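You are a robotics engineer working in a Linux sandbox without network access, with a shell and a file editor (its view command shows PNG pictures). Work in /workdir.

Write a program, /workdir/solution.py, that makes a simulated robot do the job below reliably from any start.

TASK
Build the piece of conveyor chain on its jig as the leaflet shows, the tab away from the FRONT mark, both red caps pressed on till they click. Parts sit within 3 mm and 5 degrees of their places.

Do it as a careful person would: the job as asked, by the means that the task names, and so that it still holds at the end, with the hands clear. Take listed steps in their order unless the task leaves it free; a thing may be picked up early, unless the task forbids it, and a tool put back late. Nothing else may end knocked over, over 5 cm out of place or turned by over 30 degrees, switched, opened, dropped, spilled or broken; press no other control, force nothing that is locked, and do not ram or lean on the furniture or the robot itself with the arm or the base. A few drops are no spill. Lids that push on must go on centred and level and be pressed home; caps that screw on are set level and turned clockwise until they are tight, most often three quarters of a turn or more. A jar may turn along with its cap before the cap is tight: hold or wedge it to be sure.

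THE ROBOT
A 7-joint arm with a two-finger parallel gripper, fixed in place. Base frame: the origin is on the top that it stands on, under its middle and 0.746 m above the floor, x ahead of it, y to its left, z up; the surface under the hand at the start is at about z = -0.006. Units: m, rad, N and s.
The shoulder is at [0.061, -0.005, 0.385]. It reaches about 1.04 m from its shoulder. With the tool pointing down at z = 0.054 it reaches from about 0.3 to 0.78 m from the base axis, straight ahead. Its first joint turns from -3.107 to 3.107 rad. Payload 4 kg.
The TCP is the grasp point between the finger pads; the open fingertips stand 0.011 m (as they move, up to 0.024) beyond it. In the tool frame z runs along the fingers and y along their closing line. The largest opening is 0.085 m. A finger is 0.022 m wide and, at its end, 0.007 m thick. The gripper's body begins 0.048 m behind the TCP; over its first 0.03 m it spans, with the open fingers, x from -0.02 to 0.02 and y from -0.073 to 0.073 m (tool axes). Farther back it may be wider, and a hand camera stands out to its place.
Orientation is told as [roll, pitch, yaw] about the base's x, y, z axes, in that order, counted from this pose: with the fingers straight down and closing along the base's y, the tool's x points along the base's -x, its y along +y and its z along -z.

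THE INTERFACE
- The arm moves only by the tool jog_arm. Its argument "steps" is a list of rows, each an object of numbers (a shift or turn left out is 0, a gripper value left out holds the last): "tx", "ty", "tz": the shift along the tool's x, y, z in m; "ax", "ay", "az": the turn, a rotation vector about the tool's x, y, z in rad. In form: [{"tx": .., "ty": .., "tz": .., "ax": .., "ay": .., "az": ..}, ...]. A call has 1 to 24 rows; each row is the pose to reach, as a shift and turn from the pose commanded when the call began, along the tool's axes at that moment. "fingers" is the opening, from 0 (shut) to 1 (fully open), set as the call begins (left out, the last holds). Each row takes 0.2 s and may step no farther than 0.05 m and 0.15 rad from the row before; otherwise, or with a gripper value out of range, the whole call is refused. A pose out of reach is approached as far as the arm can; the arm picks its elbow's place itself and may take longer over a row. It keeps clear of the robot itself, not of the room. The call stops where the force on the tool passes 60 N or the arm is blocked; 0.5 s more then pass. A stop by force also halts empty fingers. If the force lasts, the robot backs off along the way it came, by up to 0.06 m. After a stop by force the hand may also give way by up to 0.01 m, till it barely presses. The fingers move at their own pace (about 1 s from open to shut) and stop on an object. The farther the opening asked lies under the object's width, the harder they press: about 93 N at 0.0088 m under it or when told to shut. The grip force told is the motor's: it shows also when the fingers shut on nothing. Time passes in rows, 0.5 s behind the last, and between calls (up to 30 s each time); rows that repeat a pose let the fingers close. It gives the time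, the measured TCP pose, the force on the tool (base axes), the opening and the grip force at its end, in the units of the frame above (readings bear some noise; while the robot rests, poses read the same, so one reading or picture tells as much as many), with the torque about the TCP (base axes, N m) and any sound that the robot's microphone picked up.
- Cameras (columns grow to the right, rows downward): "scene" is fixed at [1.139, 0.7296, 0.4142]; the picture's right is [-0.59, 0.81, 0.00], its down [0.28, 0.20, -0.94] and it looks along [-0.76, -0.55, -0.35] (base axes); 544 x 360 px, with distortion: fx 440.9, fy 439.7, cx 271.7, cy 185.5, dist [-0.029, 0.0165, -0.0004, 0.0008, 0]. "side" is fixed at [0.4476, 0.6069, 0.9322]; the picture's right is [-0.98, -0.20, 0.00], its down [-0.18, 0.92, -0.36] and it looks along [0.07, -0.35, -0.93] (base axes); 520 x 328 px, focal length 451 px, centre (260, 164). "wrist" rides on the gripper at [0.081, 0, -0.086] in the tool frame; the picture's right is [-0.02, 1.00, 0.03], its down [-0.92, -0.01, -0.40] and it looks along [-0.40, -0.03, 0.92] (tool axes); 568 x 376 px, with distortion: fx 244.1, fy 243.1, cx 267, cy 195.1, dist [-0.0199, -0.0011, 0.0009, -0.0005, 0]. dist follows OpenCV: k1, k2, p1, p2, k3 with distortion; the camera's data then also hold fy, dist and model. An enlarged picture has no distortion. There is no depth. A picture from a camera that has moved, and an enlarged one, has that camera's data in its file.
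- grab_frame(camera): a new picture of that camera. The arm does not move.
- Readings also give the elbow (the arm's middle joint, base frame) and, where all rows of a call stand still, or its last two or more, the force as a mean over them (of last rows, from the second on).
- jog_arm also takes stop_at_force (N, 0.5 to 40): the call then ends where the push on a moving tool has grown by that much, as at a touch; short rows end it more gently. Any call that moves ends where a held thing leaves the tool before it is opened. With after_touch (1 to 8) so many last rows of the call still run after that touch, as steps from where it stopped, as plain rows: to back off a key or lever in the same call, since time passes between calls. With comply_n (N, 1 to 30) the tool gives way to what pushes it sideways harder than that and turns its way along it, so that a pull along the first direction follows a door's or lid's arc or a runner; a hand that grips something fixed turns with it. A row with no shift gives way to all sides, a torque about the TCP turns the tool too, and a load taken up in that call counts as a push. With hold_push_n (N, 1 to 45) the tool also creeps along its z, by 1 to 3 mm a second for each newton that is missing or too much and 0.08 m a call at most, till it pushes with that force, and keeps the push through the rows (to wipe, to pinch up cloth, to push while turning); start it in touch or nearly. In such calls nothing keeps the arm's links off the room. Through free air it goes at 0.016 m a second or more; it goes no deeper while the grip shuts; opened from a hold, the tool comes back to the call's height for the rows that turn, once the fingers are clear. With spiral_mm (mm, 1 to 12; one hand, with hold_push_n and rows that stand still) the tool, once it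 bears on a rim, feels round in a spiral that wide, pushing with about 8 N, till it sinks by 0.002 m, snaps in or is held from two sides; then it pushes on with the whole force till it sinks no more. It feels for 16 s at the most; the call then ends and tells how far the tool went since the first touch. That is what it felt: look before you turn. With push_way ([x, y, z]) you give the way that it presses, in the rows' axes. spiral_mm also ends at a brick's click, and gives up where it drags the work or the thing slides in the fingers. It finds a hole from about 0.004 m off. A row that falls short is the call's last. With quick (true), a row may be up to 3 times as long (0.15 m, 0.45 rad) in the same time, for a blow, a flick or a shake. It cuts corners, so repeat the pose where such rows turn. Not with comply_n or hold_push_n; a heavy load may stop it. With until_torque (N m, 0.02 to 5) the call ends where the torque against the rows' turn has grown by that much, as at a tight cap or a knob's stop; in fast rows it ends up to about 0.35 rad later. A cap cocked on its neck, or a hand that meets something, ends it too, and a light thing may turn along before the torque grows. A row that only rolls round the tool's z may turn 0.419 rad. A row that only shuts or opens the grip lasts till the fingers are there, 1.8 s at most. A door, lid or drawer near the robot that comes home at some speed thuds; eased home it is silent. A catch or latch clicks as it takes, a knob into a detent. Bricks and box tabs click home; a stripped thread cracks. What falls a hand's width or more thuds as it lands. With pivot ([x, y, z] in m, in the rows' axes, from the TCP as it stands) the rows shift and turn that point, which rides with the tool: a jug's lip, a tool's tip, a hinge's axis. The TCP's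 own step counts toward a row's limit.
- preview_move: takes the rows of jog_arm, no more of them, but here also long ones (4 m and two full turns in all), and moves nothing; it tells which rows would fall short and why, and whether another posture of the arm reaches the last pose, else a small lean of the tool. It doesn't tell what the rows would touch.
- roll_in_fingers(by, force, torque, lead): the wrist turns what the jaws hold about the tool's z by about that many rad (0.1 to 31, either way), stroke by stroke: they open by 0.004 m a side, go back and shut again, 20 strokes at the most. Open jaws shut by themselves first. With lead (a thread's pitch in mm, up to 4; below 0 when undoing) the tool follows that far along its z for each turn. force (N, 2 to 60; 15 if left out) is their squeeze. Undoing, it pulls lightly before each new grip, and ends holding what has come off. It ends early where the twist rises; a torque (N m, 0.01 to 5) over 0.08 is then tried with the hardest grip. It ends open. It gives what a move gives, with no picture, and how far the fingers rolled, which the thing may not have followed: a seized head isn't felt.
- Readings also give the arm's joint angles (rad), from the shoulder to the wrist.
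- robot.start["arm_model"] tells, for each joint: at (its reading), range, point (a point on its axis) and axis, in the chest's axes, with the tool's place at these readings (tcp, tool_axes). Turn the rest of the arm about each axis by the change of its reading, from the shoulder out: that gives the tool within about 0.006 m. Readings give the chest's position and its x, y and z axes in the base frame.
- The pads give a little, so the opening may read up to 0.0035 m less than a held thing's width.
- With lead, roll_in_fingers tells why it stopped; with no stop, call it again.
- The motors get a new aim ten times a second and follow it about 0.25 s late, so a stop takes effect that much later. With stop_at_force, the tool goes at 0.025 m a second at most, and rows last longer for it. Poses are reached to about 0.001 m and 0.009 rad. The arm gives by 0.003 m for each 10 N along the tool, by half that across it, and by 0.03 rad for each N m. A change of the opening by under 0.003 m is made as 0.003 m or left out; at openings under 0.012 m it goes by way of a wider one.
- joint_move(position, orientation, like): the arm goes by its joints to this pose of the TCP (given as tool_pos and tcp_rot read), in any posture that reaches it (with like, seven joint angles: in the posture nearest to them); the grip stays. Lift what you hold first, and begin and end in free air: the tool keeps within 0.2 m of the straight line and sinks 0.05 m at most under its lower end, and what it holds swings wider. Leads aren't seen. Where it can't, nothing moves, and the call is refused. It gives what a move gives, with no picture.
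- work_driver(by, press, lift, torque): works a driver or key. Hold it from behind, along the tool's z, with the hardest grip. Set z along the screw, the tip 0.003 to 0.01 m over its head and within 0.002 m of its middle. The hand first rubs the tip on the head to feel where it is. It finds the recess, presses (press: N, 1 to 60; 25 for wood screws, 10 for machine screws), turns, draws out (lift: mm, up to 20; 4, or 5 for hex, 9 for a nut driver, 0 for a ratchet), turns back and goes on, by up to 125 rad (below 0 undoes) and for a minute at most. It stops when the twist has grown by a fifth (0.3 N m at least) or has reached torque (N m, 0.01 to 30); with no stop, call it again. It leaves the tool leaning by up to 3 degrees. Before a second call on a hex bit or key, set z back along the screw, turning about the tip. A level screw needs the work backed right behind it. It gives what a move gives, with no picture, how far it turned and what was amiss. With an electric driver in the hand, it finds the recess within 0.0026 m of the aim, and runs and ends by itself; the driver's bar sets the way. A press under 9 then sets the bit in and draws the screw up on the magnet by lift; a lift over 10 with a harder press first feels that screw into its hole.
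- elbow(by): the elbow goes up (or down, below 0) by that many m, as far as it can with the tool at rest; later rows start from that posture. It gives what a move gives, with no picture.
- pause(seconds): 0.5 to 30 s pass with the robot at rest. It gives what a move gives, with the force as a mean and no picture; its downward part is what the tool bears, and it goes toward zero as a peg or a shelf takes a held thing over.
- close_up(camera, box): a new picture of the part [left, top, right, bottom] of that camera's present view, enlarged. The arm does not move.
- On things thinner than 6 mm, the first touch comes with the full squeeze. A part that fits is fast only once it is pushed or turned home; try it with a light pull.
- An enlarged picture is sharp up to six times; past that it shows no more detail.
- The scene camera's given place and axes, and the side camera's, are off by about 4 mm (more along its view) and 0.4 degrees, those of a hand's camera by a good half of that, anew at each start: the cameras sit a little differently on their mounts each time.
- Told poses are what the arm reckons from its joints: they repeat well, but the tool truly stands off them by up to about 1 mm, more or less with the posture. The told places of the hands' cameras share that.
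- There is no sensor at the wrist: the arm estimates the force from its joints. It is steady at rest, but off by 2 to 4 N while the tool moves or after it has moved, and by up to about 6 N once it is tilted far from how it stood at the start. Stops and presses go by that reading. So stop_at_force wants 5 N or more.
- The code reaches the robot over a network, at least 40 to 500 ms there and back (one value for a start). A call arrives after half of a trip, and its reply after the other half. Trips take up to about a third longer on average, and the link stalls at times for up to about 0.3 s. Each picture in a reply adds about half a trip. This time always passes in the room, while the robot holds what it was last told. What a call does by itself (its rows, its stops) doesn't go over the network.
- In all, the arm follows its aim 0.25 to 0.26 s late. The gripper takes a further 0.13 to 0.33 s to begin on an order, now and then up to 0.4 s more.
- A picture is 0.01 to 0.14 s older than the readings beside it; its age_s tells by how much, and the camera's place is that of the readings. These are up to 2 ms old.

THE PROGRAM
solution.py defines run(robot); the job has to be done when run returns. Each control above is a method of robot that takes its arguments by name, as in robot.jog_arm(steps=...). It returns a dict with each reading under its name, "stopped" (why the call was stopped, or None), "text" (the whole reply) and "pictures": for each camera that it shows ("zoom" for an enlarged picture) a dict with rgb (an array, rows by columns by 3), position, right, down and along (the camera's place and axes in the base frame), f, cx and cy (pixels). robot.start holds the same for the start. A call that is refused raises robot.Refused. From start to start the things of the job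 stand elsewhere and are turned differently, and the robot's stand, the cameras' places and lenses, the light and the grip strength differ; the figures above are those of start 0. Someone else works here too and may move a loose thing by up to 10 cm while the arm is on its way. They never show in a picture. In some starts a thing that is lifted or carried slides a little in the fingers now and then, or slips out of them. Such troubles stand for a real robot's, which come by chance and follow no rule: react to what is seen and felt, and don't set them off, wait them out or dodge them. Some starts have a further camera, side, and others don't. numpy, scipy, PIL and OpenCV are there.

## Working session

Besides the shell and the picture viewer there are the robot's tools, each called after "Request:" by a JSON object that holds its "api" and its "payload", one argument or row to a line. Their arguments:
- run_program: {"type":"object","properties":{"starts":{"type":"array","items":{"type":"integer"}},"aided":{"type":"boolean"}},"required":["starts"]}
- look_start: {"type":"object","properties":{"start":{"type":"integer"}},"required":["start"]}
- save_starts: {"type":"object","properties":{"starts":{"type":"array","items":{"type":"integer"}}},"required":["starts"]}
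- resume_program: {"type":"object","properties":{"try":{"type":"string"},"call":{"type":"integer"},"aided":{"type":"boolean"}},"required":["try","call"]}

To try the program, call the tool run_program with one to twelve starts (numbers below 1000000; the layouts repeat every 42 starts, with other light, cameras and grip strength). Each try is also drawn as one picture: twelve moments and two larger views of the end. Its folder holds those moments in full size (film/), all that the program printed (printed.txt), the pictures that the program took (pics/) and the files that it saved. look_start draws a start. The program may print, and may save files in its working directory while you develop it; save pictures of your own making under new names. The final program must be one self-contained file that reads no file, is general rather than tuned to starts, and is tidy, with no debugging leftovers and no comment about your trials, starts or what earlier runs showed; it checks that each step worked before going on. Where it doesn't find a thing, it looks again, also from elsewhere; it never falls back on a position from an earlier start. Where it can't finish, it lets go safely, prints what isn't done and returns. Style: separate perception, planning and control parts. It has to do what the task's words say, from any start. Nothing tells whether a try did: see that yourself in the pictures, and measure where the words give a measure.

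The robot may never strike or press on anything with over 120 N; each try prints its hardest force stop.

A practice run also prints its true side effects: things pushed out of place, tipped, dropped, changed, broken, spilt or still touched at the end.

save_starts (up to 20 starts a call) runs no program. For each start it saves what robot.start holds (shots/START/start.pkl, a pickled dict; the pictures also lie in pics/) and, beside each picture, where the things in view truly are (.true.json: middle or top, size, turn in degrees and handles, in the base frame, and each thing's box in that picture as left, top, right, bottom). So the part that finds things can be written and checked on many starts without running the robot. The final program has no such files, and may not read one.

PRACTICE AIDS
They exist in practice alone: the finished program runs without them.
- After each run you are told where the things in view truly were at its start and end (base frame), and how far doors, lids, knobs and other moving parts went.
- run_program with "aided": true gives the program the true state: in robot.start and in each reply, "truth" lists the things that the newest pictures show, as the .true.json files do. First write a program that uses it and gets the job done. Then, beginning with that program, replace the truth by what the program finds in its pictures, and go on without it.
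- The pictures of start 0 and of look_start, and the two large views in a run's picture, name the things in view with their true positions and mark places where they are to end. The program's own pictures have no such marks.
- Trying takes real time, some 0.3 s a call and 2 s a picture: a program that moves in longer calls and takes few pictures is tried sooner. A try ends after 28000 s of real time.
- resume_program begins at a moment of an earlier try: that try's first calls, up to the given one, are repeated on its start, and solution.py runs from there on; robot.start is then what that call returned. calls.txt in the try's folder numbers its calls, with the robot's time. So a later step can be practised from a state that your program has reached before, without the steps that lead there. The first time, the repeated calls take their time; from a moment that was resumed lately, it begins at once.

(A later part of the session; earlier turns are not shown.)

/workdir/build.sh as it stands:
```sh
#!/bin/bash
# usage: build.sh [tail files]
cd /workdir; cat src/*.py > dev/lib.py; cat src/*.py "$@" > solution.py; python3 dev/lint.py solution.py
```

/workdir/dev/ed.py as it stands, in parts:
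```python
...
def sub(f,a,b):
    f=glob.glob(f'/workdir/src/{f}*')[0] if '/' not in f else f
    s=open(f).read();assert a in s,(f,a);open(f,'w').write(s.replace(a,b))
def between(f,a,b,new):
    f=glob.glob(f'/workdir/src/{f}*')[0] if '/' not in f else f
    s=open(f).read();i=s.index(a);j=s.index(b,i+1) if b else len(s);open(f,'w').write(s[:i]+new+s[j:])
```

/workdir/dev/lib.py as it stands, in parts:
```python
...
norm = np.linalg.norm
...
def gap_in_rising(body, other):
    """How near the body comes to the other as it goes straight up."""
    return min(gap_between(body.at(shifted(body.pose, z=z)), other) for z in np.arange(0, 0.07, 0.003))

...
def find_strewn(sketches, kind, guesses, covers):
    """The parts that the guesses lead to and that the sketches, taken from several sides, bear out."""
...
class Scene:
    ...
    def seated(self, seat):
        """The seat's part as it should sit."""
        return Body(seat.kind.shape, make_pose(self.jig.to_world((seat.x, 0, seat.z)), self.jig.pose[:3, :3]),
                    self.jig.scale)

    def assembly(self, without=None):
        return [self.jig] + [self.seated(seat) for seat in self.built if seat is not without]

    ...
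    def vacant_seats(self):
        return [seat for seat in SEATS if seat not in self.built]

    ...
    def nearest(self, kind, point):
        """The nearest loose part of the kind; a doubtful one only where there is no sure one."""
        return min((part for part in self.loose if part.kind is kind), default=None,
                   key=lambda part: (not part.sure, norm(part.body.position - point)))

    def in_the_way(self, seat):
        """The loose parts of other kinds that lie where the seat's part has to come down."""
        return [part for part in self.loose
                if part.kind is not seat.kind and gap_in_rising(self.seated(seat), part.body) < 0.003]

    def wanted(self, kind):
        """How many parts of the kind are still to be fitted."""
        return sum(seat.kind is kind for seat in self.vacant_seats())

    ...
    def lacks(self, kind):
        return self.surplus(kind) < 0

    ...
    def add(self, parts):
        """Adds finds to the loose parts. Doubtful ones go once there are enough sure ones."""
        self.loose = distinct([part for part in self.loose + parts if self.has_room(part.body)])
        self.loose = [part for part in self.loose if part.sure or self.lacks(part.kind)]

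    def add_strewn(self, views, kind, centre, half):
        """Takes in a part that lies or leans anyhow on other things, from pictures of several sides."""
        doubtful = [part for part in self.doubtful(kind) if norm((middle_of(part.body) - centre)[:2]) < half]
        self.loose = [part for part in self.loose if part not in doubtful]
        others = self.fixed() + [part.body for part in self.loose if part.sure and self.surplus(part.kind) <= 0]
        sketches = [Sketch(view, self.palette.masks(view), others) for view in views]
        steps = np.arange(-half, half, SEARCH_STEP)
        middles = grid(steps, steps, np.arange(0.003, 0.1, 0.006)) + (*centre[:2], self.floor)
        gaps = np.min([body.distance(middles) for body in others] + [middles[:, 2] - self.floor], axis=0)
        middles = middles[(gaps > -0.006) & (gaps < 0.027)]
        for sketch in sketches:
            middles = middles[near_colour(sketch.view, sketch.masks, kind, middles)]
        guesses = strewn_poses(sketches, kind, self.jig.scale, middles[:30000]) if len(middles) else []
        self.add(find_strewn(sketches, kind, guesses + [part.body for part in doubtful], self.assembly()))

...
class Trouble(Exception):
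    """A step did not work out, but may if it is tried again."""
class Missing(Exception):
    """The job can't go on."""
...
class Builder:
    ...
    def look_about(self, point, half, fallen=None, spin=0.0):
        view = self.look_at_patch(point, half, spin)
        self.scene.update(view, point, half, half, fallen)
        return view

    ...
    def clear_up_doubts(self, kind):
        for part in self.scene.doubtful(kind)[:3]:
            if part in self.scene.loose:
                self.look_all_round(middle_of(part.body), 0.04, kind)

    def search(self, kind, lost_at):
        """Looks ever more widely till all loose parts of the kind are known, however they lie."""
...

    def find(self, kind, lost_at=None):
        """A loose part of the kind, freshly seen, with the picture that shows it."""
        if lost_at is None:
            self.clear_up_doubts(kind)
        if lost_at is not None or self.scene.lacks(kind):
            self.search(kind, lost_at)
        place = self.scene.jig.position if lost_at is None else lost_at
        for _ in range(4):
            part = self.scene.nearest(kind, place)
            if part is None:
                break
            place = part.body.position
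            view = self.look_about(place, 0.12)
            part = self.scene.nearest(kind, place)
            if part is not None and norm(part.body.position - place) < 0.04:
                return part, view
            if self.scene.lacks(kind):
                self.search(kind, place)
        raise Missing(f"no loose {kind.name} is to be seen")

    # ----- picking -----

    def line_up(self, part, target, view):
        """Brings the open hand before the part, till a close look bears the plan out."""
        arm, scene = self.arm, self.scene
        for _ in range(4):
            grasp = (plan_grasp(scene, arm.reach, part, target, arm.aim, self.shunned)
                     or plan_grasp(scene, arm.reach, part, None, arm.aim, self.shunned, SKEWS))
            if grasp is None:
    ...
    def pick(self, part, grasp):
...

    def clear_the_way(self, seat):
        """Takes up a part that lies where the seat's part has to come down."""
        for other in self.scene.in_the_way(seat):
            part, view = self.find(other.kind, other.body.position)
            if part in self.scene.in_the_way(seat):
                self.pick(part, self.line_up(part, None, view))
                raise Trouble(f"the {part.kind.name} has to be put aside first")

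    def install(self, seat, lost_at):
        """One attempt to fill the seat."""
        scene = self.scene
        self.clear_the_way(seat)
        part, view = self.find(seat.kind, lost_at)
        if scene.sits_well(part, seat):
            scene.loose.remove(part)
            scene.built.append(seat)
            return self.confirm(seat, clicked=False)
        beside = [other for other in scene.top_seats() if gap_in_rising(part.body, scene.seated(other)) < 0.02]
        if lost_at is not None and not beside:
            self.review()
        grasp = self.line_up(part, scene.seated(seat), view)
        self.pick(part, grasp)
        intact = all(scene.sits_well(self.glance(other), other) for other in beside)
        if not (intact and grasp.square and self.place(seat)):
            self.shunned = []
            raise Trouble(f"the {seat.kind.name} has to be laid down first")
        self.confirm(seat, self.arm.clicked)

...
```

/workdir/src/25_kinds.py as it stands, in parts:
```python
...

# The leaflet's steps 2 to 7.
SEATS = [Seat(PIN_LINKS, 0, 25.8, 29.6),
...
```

View /workdir/pics/a.png

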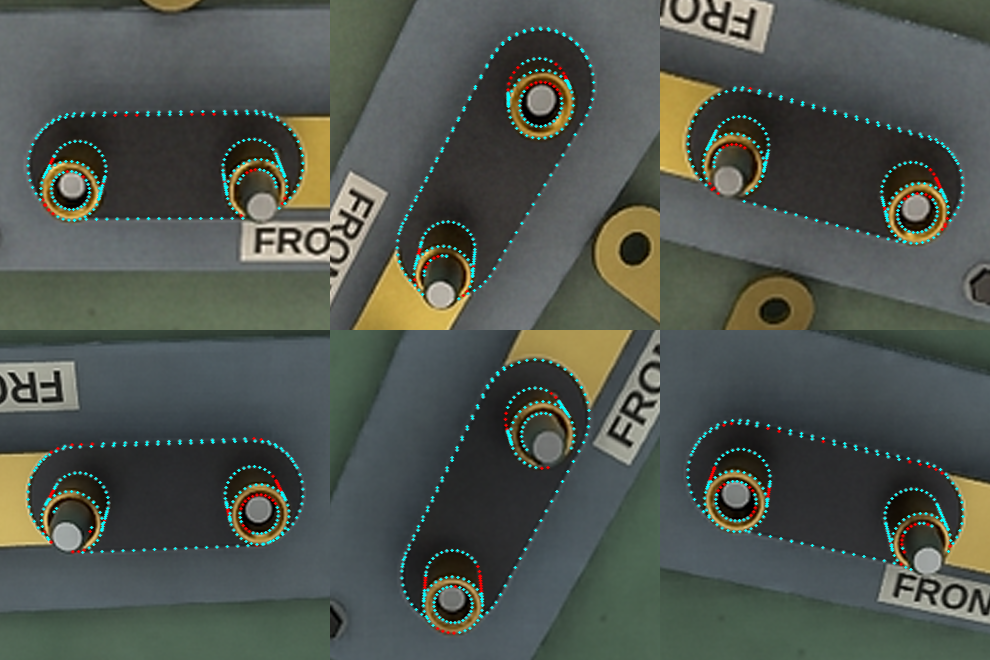

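```bash
cd /workdir/dev; cat > e.py <<'EOF'
from ed import *
between('45','    def in_the_way(self, seat):','    def wanted','''    def in_the_way(self, seat):
        """The loose parts that lie where the seat's part has to come down."""
        return [part for part in self.loose if gap_in_rising(self.seated(seat), part.body) < 0.003]

''')
sub('45','''        self.add(find_strewn(sketches, kind, guesses + [part.body for part in doubtful], self.assembly()))''',
'''        guesses += [self.seated(replace(seat, z=z)) for seat in self.vacant_seats() if seat.kind is kind
                    for z in np.arange(seat.z, PIN_TOP + 3, 6)]
        self.add(find_strewn(sketches, kind, guesses + [part.body for part in doubtful], self.assembly()))''')
s=open('../src/25_kinds.py').read().replace('73.9','PIN_TOP').replace("# The leaflet's steps","PIN_TOP = 73.9\n\n# The leaflet's steps");open('../src/25_kinds.py','w').write(s)
between('80','    def find(self, kind, lost_at=None):','    # ----- picking','''    def find(self, kind, seat, lost_at):
        """A loose part of the kind, freshly seen, with the picture that shows it. One at the seat comes first."""
        scene = self.scene
        if lost_at is None:
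            self.clear_up_doubts(kind)
        if lost_at is not None or scene.lacks(kind):
            self.search(kind, lost_at)
        place = next((part.body.position for part in scene.in_the_way(seat) if part.kind is kind),
                     scene.jig.position if lost_at is None else lost_at)
        for _ in range(4):
            part = scene.nearest(kind, place)
            if part is None:
                break
            place = part.body.position
            view = self.look_about(place, 0.12)
            part = scene.nearest(kind, place)
            if part is not None and norm(part.body.position - place) < 0.04:
                return part, view
            if scene.lacks(kind):
                self.search(kind, place)
        raise Missing(f"no loose {kind.name} is to be seen")

''')
between('80','    def clear_the_way(self, seat):','    def install','''    def clear_the_way(self, seat):
        """Takes up a part of another kind that lies where the seat's part has to come down."""
        for other in self.scene.in_the_way(seat):
            if other.kind is not seat.kind:
                part, view = self.find(other.kind, seat, other.body.position)
                if part in self.scene.in_the_way(seat):
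                    self.pick(part, self.line_up(part, None, view))
                    raise Trouble(f"the {part.kind.name} has to be put aside first")

''')
sub('80','self.find(seat.kind, lost_at)','self.find(seat.kind, seat, lost_at)')
EOF
python3 e.py; ../build.sh dev/trace.py; cd ..; awk '/== inner plate -50/{c++} c>=1' runs/025_start42/trace.txt | grep -v "seated\|  jig\|update" | head -50 | cut -c1-150; for f in runs/025_*/trace.txt; do grep "snap" $f | cut -c1-90; done | head -24
```

```text
== inner plate -50  t=676 real 1321
  pregrasp #85 0.94 [-0.2, -0.2, 0.4] [0.0, 0.0, 0.0]
  grasp at [0.242, 0.317, 0.034] lean 0 twist -1.6 w 30.9 open 44 held [0.0, 0.0, 23.9] 
  held #86 False 0.97 [0.1, -0.0, -0.1] [-0.0, -0.3, -0.0]
  opening 30.7
  DROP at [-4.0, -8.0, 86.0]
  RECOVER <run_path>.Trouble: dropped inner plate on purpose
  strewn log92 58s []
  NUDGE
    jog t=787 {'fingers': 0.0} lag [-0.1, -0.2, 0.4] F [-0.0, 1.0, -1.0] open 0.0   
    jog t=791 {} lag [-0.4, -0.6, -0.2] F [-2.0, 0.0, -0.0] open 0.0   
    jog t=794 {'stop_at_force': 7} lag [0.0, 0.4, 1.6] F [3.0, 1.0, 4.0] open 0.0   
    jog t=795 {} lag [0.2, 0.6, 4.4] F [1.0, -1.0, 10.0] open 0.0   
    jog t=798 {'stop_at_force': 22} lag [-0.4, -0.1, 0.0] F [1.0, -0.0, 0.0] open 0.0   
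  RECOVER <run_path>.Trouble: the fingers can't get at the inner plate
  NUDGE
    jog t=830 {'fingers': 0.0} lag [-0.2, -0.2, 0.2] F [1.0, -0.0, 0.0] open 0.0   
    jog t=834 {} lag [0.3, 0.4, -0.0] F [-1.0, -0.0, 0.0] open 0.0   
    jog t=835 {} lag [-0.4, -0.5, -0.2] F [1.0, 0.0, 1.0] open 0.0   
    jog t=838 {'stop_at_force': 7} lag [-0.5, 0.3, -0.3] F [0.0, -0.0, -2.0] open 0.0   
    jog t=839 {} lag [-0.1, 0.5, 2.3] F [-1.0, -1.0, 4.0] open 0.0   
    jog t=843 {'stop_at_force': 22} lag [0.0, 0.6, -0.1] F [0.0, -0.0, -1.0] open 0.0   
  RECOVER <run_path>.Trouble: the fingers can't get at the inner plate
  NUDGE
    jog t=877 {'fingers': 0.0} lag [0.2, -0.0, 0.0] F [0.0, 0.0, 0.0] open 0.0   
    jog t=880 {} lag [-0.2, 0.1, -0.1] F [-2.0, -0.0, 0.0] open 0.0   
    jog t=883 {'stop_at_force': 7} lag [0.7, 1.0, 2.6] F [-1.0, -1.0, 7.0] open 0.0   
    jog t=884 {} lag [0.9, 1.2, 5.6] F [-1.0, -1.0, 12.0] open 0.0   
    jog t=887 {'stop_at_force': 22} lag [4.8, 0.6, 5.5] F [3.0, 0.0, 10.0] open 0.0   
  RECOVER <run_path>.Trouble: the fingers can't get at the inner plate
  pregrasp #106 0.92 [0.3, -0.4, 0.2] [0.0, 0.0, -0.0]
  grasp at [0.471, 0.334, 0.018] lean 5 twist -0.7 w 30.9 open 38 held [7.4, 0.0, 24.1] 
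    jog t=925 {'stop_at_force': 8} lag [0.4, 1.2, 4.9] F [-0.0, -0.0, 1.0] open 38.4 stopped in row 16: the force on the tool changed by as much as wa
    jog t=927 {'stop_at_force': 8} lag [0.6, 1.2, 4.7] F [-1.0, 0.0, 0.0] open 38.4 stopped in row 5: the force on the tool changed by as much as was 
  RECOVER <run_path>.Trouble: the fingers met something beside the inner plate
  pregrasp #114 0.93 [-0.3, 0.4, -0.0] [0.0, 0.0, -0.0]
  grasp at [0.474, 0.334, 0.017] lean 0 twist 2.4 w 30.9 open 38 held [-2.2, 0.0, 23.4] 
    jog t=964 {'stop_at_force': 8} lag [0.2, 0.6, 5.4] F [-0.0, -0.0, 2.0] open 37.9 stopped in row 15: the force on the tool changed by as much as wa
    jog t=965 {'stop_at_force': 8} lag [0.4, 0.6, 5.3] F [0.0, -0.0, 1.0] open 37.9 stopped in row 5: the force on the tool changed by as much as was 
  RECOVER <run_path>.Trouble: the fingers met something beside the inner plate
  pregrasp #122 0.91 [0.3, -0.0, -0.1] [0.0, 0.0, 0.0]
  grasp at [0.474, 0.334, 0.017] lean 0 twist -0.7 w 30.9 open 38 held [2.2, 0.0, 23.4] 
    jog t=1011 {'stop_at_force': 8} lag [0.6, 1.3, 5.3] F [0.0, 0.0, 0.0] open 37.9 stopped in row 16: the force on the tool changed by as much as was
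    jog t=1013 {'stop_at_force': 8} lag [0.4, 1.6, 5.1] F [-0.0, -1.0, 0.0] open 37.9 stopped in row 5: the force on the tool changed by as much as wa
  RECOVER <run_path>.Trouble: the fingers met something beside the inner plate
  pregrasp #130 0.94 [-0.4, -0.0, 0.0] [0.0, 0.0, -0.0]
  grasp at [0.474, 0.334, 0.017] lean 0 twist 2.4 w 30.9 open 38 held [-2.2, -0.0, 23.4] 
    jog t=1050 {'stop_at_force': 8} lag [-0.3, 1.4, 5.1] F [-1.0, 0.0, 0.0] open 38.4 stopped in row 15: the force on the tool changed by as much as w
    jog t=1052 {'stop_at_force': 8} lag [-0.0, 1.4, 5.1] F [0.0, -1.0, 0.0] open 38.4 stopped in row 5: the force on the tool changed by as much as wa
  RECOVER <run_path>.Trouble: the fingers met something beside the inner plate
    jog t=1631 {} lag [6.8, -1.0, 19.6] F [-3.0, 0.0, 35.0] open 0.0  ['heard: snap'] 
    jog t=1696 {} lag [4.1, -0.5, 16.9] F [-2.0, 1.0, 35.0] open 0.0  ['heard: snap'] 
    jog t=1450 {} lag [0.6, -0.1, 9.9] F [-2.0, -2.0, 19.0] open 0.0  ['heard: snap'] 
    jog t=1500 {} lag [3.1, 2.0, 12.2] F [-2.0, -2.0, 26.0] open 0.0  ['heard: snap'] 
    jog t=1161 {} lag [1.9, 1.6, 9.8] F [-2.0, -1.0, 23.0] open 0.0  ['heard: snap'] 
    jog t=1215 {} lag [2.9, 1.5, 12.1] F [-2.0, -1.0, 23.0] open 0.0  ['heard: snap'] 
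    jog t=1026 {} lag [0.6, 0.4, 7.3] F [-3.0, -2.0, 14.0] open 0.0  ['heard: snap'] 
    jog t=1272 {} lag [0.0, 0.5, 4.6] F [-1.0, -0.0, 12.0] open 0.0  ['heard: snap'] 
    jog t=1551 {} lag [4.3, 5.8, 19.8] F [-2.0, -3.0, 31.0] open 0.0  ['heard: snap'] 
    jog t=1814 {} lag [3.2, 6.2, 20.0] F [-1.0, -2.0, 30.0] open 0.0  ['heard: snap'] 
    jog t=1264 {} lag [3.9, 4.1, 17.0] F [-3.0, -2.0, 29.0] open 0.0  ['heard: snap'] 
    jog t=1323 {} lag [4.8, 3.7, 19.2] F [-3.0, -2.0, 40.0] open 0.0  ['heard: snap'] 
    jog t=1550 {} lag [1.9, 0.5, 7.5] F [-2.0, -2.0, 16.0] open 0.0  ['heard: snap'] 
    jog t=1605 {} lag [2.0, 1.0, 10.0] F [-3.0, 1.0, 25.0] open 0.0  ['heard: snap'] 
    jog t=1454 {} lag [3.7, 0.7, 9.9] F [-4.0, -1.0, 18.0] open 0.0  ['heard: snap'] 
    jog t=1508 {} lag [3.9, 1.8, 14.9] F [-4.0, -1.0, 24.0] open 0.0  ['heard: snap'] 
    jog t=1259 {} lag [0.5, 0.1, 7.2] F [-2.0, -0.0, 14.0] open 0.0  ['heard: snap'] 
    jog t=1307 {} lag [0.1, -0.2, 4.8] F [-3.0, 0.0, 11.0] open 0.0  ['heard: snap'] 
    jog t=1247 {} lag [0.5, -0.1, 5.2] F [-2.0, -0.0, 11.0] open 0.0  ['heard: snap'] 
```

```bash
cd /workdir && cat build.sh && wc -l src/*.py && ls runs | tail -20
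```

```text
#!/bin/bash
# usage: build.sh [tail files]
cd /workdir; cat src/*.py > dev/lib.py; cat src/*.py "$@" > solution.py; python3 dev/lint.py solution.py
   261 src/10_geom.py
    79 src/20_shapes.py
    83 src/25_kinds.py
   299 src/30_view.py
    37 src/35_calib.py
   383 src/40_parts.py
   186 src/45_scene.py
    75 src/50_reach.py
   248 src/60_plan.py
   192 src/70_arm.py
   464 src/80_build.py
  2307 total
024_start42
024_start43
024_start45
024_start46
024_start47
024_start48
024_start55
024_start8
025_start17
025_start19
025_start42
025_start44
025_start45
025_start49
025_start51
025_start53
025_start56
025_start60
025_start94
025_start96
```

```bash
cd /workdir && cat src/10_geom.py src/20_shapes.py src/25_kinds.py
```

```text
"""Builds a piece of conveyor chain on its jig.

The file has four parts: geometry and shapes, perception, planning, control.
Lengths are in metres, except in the shapes, which are drawn in millimetres.
Poses are 4 x 4 matrices in the base frame unless their name says otherwise.
"""
from collections import Counter
from dataclasses import dataclass, field, replace
from functools import cached_property, lru_cache, partial
from itertools import product

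import cv2
import numpy as np
from scipy import ndimage
from scipy.optimize import least_squares
from scipy.spatial.transform import Rotation

# =============================================================================
# Geometry
# =============================================================================

MM = 0.001
DEG = np.pi / 180
TOOL_DOWN = np.diag([-1.0, 1.0, -1.0])
inv = np.linalg.inv
norm = np.linalg.norm


def make_pose(position=(0, 0, 0), axes=None):
    pose = np.eye(4)
    pose[:3, 3] = position
    if axes is not None:
        pose[:3, :3] = axes
    return pose


def turn(x=0.0, y=0.0, z=0.0):
    """The rotation matrix of a rotation vector."""
    return cv2.Rodrigues(np.array([x, y, z], float))[0]


def turn_vector(axes):
    return Rotation.from_matrix(axes).as_rotvec()


def level_pose(position, yaw=0.0):
    return make_pose(position, turn(z=yaw))


def shifted(pose, x=0.0, y=0.0, z=0.0):
    """The pose moved along the axes of the frame that it is given in."""
    return make_pose((x, y, z)) @ pose


def transform(pose, points):
    return np.asarray(points, float) @ pose[:3, :3].T + pose[:3, 3]


def wrap(angle):
    return (angle + np.pi) % (2 * np.pi) - np.pi


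def unit(vectors):
    return vectors / np.maximum(norm(vectors, axis=-1, keepdims=True), 1e-12)


def yaw_of(pose):
    return np.arctan2(pose[1, 0], pose[0, 0])


def tilt_of(pose):
    """The angle between the pose's z and the vertical."""
    return np.arccos(np.clip(pose[2, 2], -1, 1))


def turn_between(start, end):
    """The rotation vector of the shortest turn from one direction to another."""
    axis = np.cross(start, end)
    return unit(axis) * np.arctan2(norm(axis), np.dot(start, end))


def angle_between(pose, other):
    return norm(turn_vector(pose[:3, :3].T @ other[:3, :3]))


def grid(*axes):
    return np.stack(np.meshgrid(*axes, indexing="ij"), -1).reshape(-1, len(axes))


@dataclass
class Prism:
    """An upright prism on a rounded rectangle: a box, a link plate or a cylinder.

    The rectangle has the half sides a and b and is grown by r all round. `taper`
    takes that much off r at the top, and `sink` is the radius of a countersink in
    each end. `rims` names the edges that show in a picture: "b" the bottom rim,
    "t" the top rim, "s" the upright outlines.
    """
    z0: float
    z1: float
    r: float = 0.0
    a: float = 0.0
    b: float = 0.0
    x: float = 0.0
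    y: float = 0.0
    taper: float = 0.0
    sink: float = 0.0
    rims: str = "bts"
    colour: str = ""

    def distance(self, points):
        dx = np.abs(points[..., 0] - self.x) - self.a
        dy = np.abs(points[..., 1] - self.y) - self.b
        z = points[..., 2]
        side = np.hypot(np.maximum(dx, 0), np.maximum(dy, 0)) + np.minimum(np.maximum(dx, dy), 0) - self.r
        if self.taper:
            side = side + self.taper * np.clip((z - self.z0) / (self.z1 - self.z0), 0, 1)
        end = np.maximum(self.z0 - z, z - self.z1)
        if self.sink:
            end = end + 1.3 * (np.hypot(dx, dy) < self.sink)
        return np.hypot(np.maximum(side, 0), np.maximum(end, 0)) + np.minimum(np.maximum(side, end), 0)

    def rim(self, top):
        """Points on the top or bottom rim, and the rim's direction at each."""
        r, z = (self.r - self.taper, self.z1) if top else (self.r, self.z0)
        points, tangents = [], []
        corners = np.array([(1, 1), (-1, 1), (-1, -1), (1, -1), (1, 1)]) * (self.a, self.b)
        for k in range(4):
            angles = (k + _fractions(np.pi / 2 * r)) * np.pi / 2
            outward = np.c_[np.cos(angles), np.sin(angles)]
            points.append(corners[k] + r * outward)
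            tangents.append(outward[:, ::-1] * (-1, 1))
            side = corners[k + 1] - corners[k]
            steps = _fractions(norm(side))[:, None]
            points.append(corners[k] + r * unit(side)[::-1] * (1, -1) + steps * side)
            tangents.append(np.tile(unit(side), (len(steps), 1)))
        points, tangents = np.vstack(points) + (self.x, self.y), np.vstack(tangents)
        return np.c_[points, np.full(len(points), z)], np.c_[tangents, np.zeros(len(points))]

    def outline(self, eye):
        """Points on the upright outlines as seen from the eye, and their direction."""
        if self.r == 0:
            feet = grid((-self.a, self.a), (-self.b, self.b))
        else:
            dx, dy = eye[0] - self.x, eye[1] - self.y
            spread = np.arccos(min(self.r / max(np.hypot(dx, dy), 1e-6), 1))
            angles = np.arctan2(dy, dx) + np.array([-spread, spread])
            feet = self.r * np.c_[np.cos(angles), np.sin(angles)]
        heights = self.z0 + (self.z1 - self.z0) * _fractions(self.z1 - self.z0)
        points = np.array([(self.x + x, self.y + y, z) for x, y in feet for z in heights])
        return points, np.tile((0.0, 0.0, 1.0), (len(points), 1))

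    def skin(self):
        """Points on the faces that are wide enough to show their colour."""
        points, tangents = self.rim(True)
        found = [np.zeros((0, 3))]
        if self.r - self.taper > 5:
            found.append(points[::2] + 3 * np.cross((0, 0, 1), tangents[::2]))
            found.append(found[-1] - (0, 0, self.z1 - self.z0))
        if self.z1 - self.z0 > 10:
            found += [points[::2] - (0, 0, share * (self.z1 - self.z0)) for share in (0.25, 0.75)]
        return np.vstack(found)

    def hides(self, points, eye, margin):
        """Which of the points lie behind the prism (grown by the margin), seen from the eye?"""
        middle = np.array([self.x, self.y, (self.z0 + self.z1) / 2])
        half = np.array([self.a + self.r, self.b + self.r, (self.z1 - self.z0) / 2]) + margin
        rays = eye - points + 1e-9
        low, high = (middle - half - points) / rays, (middle + half - points) / rays
        enter = np.maximum(np.minimum(low, high).max(1), 0)
        leave = np.minimum(np.maximum(low, high).min(1), 1)
        hidden = leave > enter
        steps = np.linspace(enter[hidden], leave[hidden], 12, axis=1)[:, 1:-1, None]
        hidden[hidden] = (self.distance(points[hidden, None] + steps * rays[hidden, None]) < margin).any(1)
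        return hidden


def _fractions(length):
    """Where to sample an edge of this length: long edges are sampled more thinly."""
    count = int(np.ceil(2.2 * np.sqrt(max(length, 0))))
    return (np.arange(count) + 0.5) / max(count, 1)


@dataclass
class Shape:
    """Solid prisms, with `marks` (holes and prints) that only add edges."""
    solids: list
    marks: list = field(default_factory=list)

    def distance(self, points):
        return np.min([solid.distance(points) for solid in self.solids], axis=0)

    def hides(self, points, eye, margin=-0.05):
        return np.any([solid.hides(points, eye, margin) for solid in self.solids], axis=0)

    @cached_property
    def rims(self):
        found = [prism.rim(rim == "t") for prism in self.solids + self.marks for rim in prism.rims if rim != "s"]
        return np.vstack([f[0] for f in found]), np.vstack([f[1] for f in found])

    @cached_property
    def corners(self):
        """Points on every rim of every solid: their hull is the shape's."""
        return np.vstack([solid.rim(top)[0] for solid in self.solids for top in (False, True)])

    @cached_property
    def skin(self):
        found = [(solid.skin(), solid.colour) for solid in self.solids if solid.colour]
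        return np.vstack([f[0] for f in found]), np.concatenate([[f[1]] * len(f[0]) for f in found])

    def visible_edges(self, eye):
        """Points on the edges that face the eye, and the edges' directions."""
        found = [self.rims] + [solid.outline(eye) for solid in self.solids if "s" in solid.rims]
        points, tangents = np.vstack([f[0] for f in found]), np.vstack([f[1] for f in found])
        seen = ~self.hides(points, eye)
        return points[seen], tangents[seen]


@dataclass
class Body:
    """A shape at a pose. `scale` is its true size against the drawn one."""
    shape: Shape
    pose: np.ndarray
    scale: float = 1.0

    @property
    def position(self):
        return self.pose[:3, 3]

    @property
    def corners(self):
        return self.to_world(self.shape.corners)

    @property
    def edge_points(self):
        """The corners, and points round the holes."""
        return np.vstack([self.corners, self.to_world(self.shape.rims[0])])

    def at(self, pose):
        return Body(self.shape, pose, self.scale)

    def to_world(self, points):
        return transform(self.pose, np.asarray(points, float) * self.scale * MM)

    def to_drawing(self, points):
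        return (points - self.position) @ self.pose[:3, :3] / (self.scale * MM)

    def distance(self, points):
        return self.shape.distance(self.to_drawing(points)) * self.scale * MM

    def hides(self, points, eye, margin):
        return self.shape.hides(self.to_drawing(points), self.to_drawing(eye), margin)


def gap_between(body, other):
    return min(body.distance(other.corners).min(), other.distance(body.corners).min())


def gap_in_rising(body, other):
    """How near the body comes to the other as it goes straight up."""
    return min(gap_between(body.at(shifted(body.pose, z=z)), other) for z in np.arange(0, 0.07, 0.003))

# =============================================================================
# Shapes (millimetres, for a pitch of 50)
# =============================================================================


def pair(x, *args, **kwargs):
    return [Prism(*args, x=side * x, **kwargs) for side in (-1, 1)]


def rings(xs, heights, r, y=0.0):
    return [Prism(z, z, r, x=x, y=y, rims="t") for x in xs for z in heights]


def link_plate(r, colour):
    return Prism(0, 4, r, a=25, rims="bt", colour=colour)


PIN_LINK = Shape([link_plate(13, "yellow"), *pair(25, -3.8, 0, 6.8, rims=""),
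                  *pair(25, 4, 45.1, 4.95, rims="bs", colour="steel"),
                  *pair(25, 45.1, 48.1, 4.95, taper=1.45, rims="t")])
BUSH_LINK = Shape([link_plate(15, "black"), *pair(25, 4, 28.5, 7.97, sink=6.4, colour="yellow"),
                   *pair(25, 28.5, 29.2, 7.97, taper=0.7, sink=6.4, rims="")],
                  rings((-25, 25), (28,), 5.2) + rings((-25, 25), (0,), 7.9))
ROLLER = Shape([Prism(0, 20.3, 16.47, sink=9.5, colour="steel"),
                Prism(20.3, 20.8, 16.47, taper=0.5, sink=9.5, rims="t", colour="steel")],
               rings((0,), (1.3, 19.5), 8.2))
INNER_PLATE = Shape([link_plate(15, "black")], rings((-25, 25), (0, 4), 8.25))
TAB_PLATE = Shape([link_plate(13, "yellow"), Prism(0, 23.55, a=13.9, b=1.95, y=20.05, colour="yellow"),
                   Prism(0, 4.2, a=13.9, b=4, y=16, rims="")],
                  rings((-25, 25), (0, 4), 5.15))
CAP = Shape([Prism(0, 14.3, 8.52, sink=6.2, colour="red"), Prism(14.3, 16.85, 8.52, taper=2.5, rims="t", colour="red")],
            rings((0,), (1.2,), 5.0))

# The jig's origin is on the bench under its middle; the FRONT label is on its -y side.
JIG_LABEL = Prism(12, 12, a=25.1, b=6.6, y=-29, rims="t", colour="paper")
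JIG = Shape([Prism(0, 11.7, a=124.6, b=39.8, rims="t", colour="blue"), Prism(11.7, 25.8, a=42, b=10.5),
             *pair(75, 11.7, 30, 10.8), *pair(75, 30, 49.1, 4.85, rims="bs"),
             *pair(75, 49.1, 52.1, 4.85, taper=1.4, rims="t"),
             *pair(112, 11.7, 17, 5.5, y=27, rims=""), *pair(112, 11.7, 17, 5.5, y=-27, rims="")],
            [JIG_LABEL, *rings((-25, 25), (25.8,), 7.25),
             *rings((-112, 112), (13,), 7.7, y=27.1), *rings((-112, 112), (13,), 7.7, y=-27.1)])

REST_BOARD, REST_TOP = 7.4, 16.0
REST = Shape([Prism(0, REST_BOARD, a=49.5, b=93, colour="wood"), *pair(10.9, REST_BOARD, REST_TOP, a=3.8, b=86)])

# The robot's own pedestal, plate, column and pole.
STAND = Body(Shape([Prism(-20, 68, 105), Prism(68, 102, a=107, b=174, x=15, y=43),
                    Prism(102, 450, 50, x=60), Prism(102, 600, 30, x=-60, y=165)]), np.eye(4))

FULL_OPENING = 0.085


def fingertip_depth(opening):
    """How far the fingertips stand beyond the TCP: they swing out as they close."""
    return np.sqrt(0.057 ** 2 - (opening / 2 - 0.005) ** 2) - 0.0324


def hand_shape(opening):
    """Fingers, linkage and palm in the tool frame."""
    inner, tip = opening / 2 / MM, fingertip_depth(opening) / MM
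    solids = [Prism(-150, -48, r=20, b=22)]
    for side in (-1, 1):
        solids += [Prism(tip - 38, tip, a=11, b=3.75, y=side * (inner + 3.75)),
                   Prism(tip - 38, tip - 12, a=7, b=3, y=side * (inner + 10.5)),
                   Prism(-95, tip - 38, a=19, b=15, y=side * (inner + 17))]
    return Shape(solids)


@lru_cache(maxsize=None)
def hand_envelope(opening, margin, closed=None):
    """The room that hand, camera and wrist take, with a margin to the sides, and as the fingers close."""
    inner, tip = opening / 2 / MM, fingertip_depth(opening) / MM
    linkage = [Prism(-95, tip - 58, a=11, b=max(inner + 32, 66)), Prism(-95, tip - 48, a=11, b=min(inner + 40, 74))]
    camera = [Prism(-112, -72, a=18, b=14, x=83), Prism(-195, -112, a=28, b=46, x=62)]
    wrist = [Prism(-150, -85, 38), *[Prism(z - 70, z, 50) for z in (-150, -220, -290)]]
    solids = hand_shape(opening).solids + linkage + camera + wrist
    grown = [replace(solid, r=solid.r + margin / MM) for solid in solids]
    return Shape(grown + (hand_shape(closed).solids[1:] if closed else []))

@dataclass
class Grip:
    """A way to pinch a part: the pads close across the line from `start` to `end` (mm).

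    `closing` is the closing direction in the part's frame, or None where any direction
    across the line will do. `rank` is what the planner counts against this grip.
    """
    start: tuple
    end: tuple
    width: float
    closing: tuple = None
    rank: float = 0.0


@dataclass(eq=False)
class Kind:
    """A sort of part. It looks the same after a turn by `period` about its z (0: any turn).

    `lies` are the rolls about its x, in degrees, at which it can rest on a flat top.
    """
    name: str
    shape: Shape
    colour: str
    period: float
    lies: tuple
    grips: list
    two_sided: bool = False


ALONG, ACROSS, THROUGH = (1, 0, 0), (0, 1, 0), (0, 0, 1)


def face_grips(*xs):
    return [Grip((x, -12, 2), (x, 12, 2), 4, THROUGH, rank=2.0 + abs(x) / 50) for x in xs]


def end_grip(length):
    return Grip((-3, 0, length / 2), (3, 0, length / 2), length, THROUGH, rank=2.0)


PIN_LINKS = Kind("pin link", PIN_LINK, "yellow", np.pi, (0, 31.5, 100.1, 180),
                 [Grip((0, 0, 22), (0, 0, 44), 59.9, ALONG),
                  *[Grip((x, 0, 22), (x, 0, 44), 9.9, rank=0.6) for x in (-25, 25)],
                  Grip((-11, 0, 2), (11, 0, 2), 26, ACROSS, rank=0.3), *face_grips(0)])
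BUSH_LINKS = Kind("bush link", BUSH_LINK, "black", np.pi, (0, 106, 180),
                  [Grip((0, 0, 11), (0, 0, 28), 66, ALONG),
                   *[Grip((x, 0, 11), (x, 0, 28), 16, rank=0.6) for x in (-25, 25)],
                   Grip((-11, 0, 2), (11, 0, 2), 30, ACROSS, rank=0.8),
                   *[Grip((x - 3, 0, 2), (x + 3, 0, 2), 30, ACROSS, rank=2.0) for x in (-23, 23)], *face_grips(0)])
ROLLERS = Kind("roller", ROLLER, "steel", 0, (0, 90), [Grip((0, 0, 7), (0, 0, 20), 33), end_grip(20.8)], two_sided=True)
INNER_PLATES = Kind("inner plate", INNER_PLATE, "black", np.pi, (0,),
                    [Grip((x - 11, 0, 2), (x + 11, 0, 2), 30, ACROSS, rank=abs(x) / 25) for x in (0, -7, 7, -14, 14)]
                    + [Grip((x - 3, 0, 2), (x + 3, 0, 2), 30, ACROSS, rank=1.5) for x in (-23, 23)]
                    + face_grips(0, -25, 25), two_sided=True)
TAB_PLATES = Kind("tab plate", TAB_PLATE, "yellow", 2 * np.pi, (0, -90, 147.8),
                  [Grip((0, 20.05, 10), (0, 20.05, 23), 3.9, ACROSS),
                   Grip((0, 20.05, 10), (0, 20.05, 23), 27.8, ALONG, rank=0.4),
                   *[Grip((x - 2, 0, 2), (x + 2, 0, 2), 26, ACROSS, rank=2.0) for x in (-25, 25)],
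                   *face_grips(0, -25, 25)])
CAPS = Kind("cap", CAP, "red", 0, (0, 90, 180), [Grip((0, 0, 6.5), (0, 0, 14), 17), end_grip(16.85)])
KINDS = (PIN_LINKS, BUSH_LINKS, ROLLERS, INNER_PLATES, TAB_PLATES, CAPS)


@dataclass(eq=False)
class Seat:
    """A part's place in the jig's drawing. Its underside first meets what it goes on at `entry`."""
    kind: Kind
    x: float
    z: float
    entry: float


PIN_TOP = 73.9

# The leaflet's steps 2 to 7.
SEATS = [Seat(PIN_LINKS, 0, 25.8, 29.6),
         *[Seat(BUSH_LINKS, x, 29.9, PIN_TOP) for x in (-50, 50)],
         *[Seat(ROLLERS, x, 33.9, 59.1) for x in (-75, -25, 25, 75)],
         *[Seat(INNER_PLATES, x, 54.8, 59.1) for x in (-50, 50)],
         Seat(TAB_PLATES, 0, 59.1, PIN_TOP),
         *[Seat(CAPS, x, 63.1, PIN_TOP) for x in (-25, 25)]]
```

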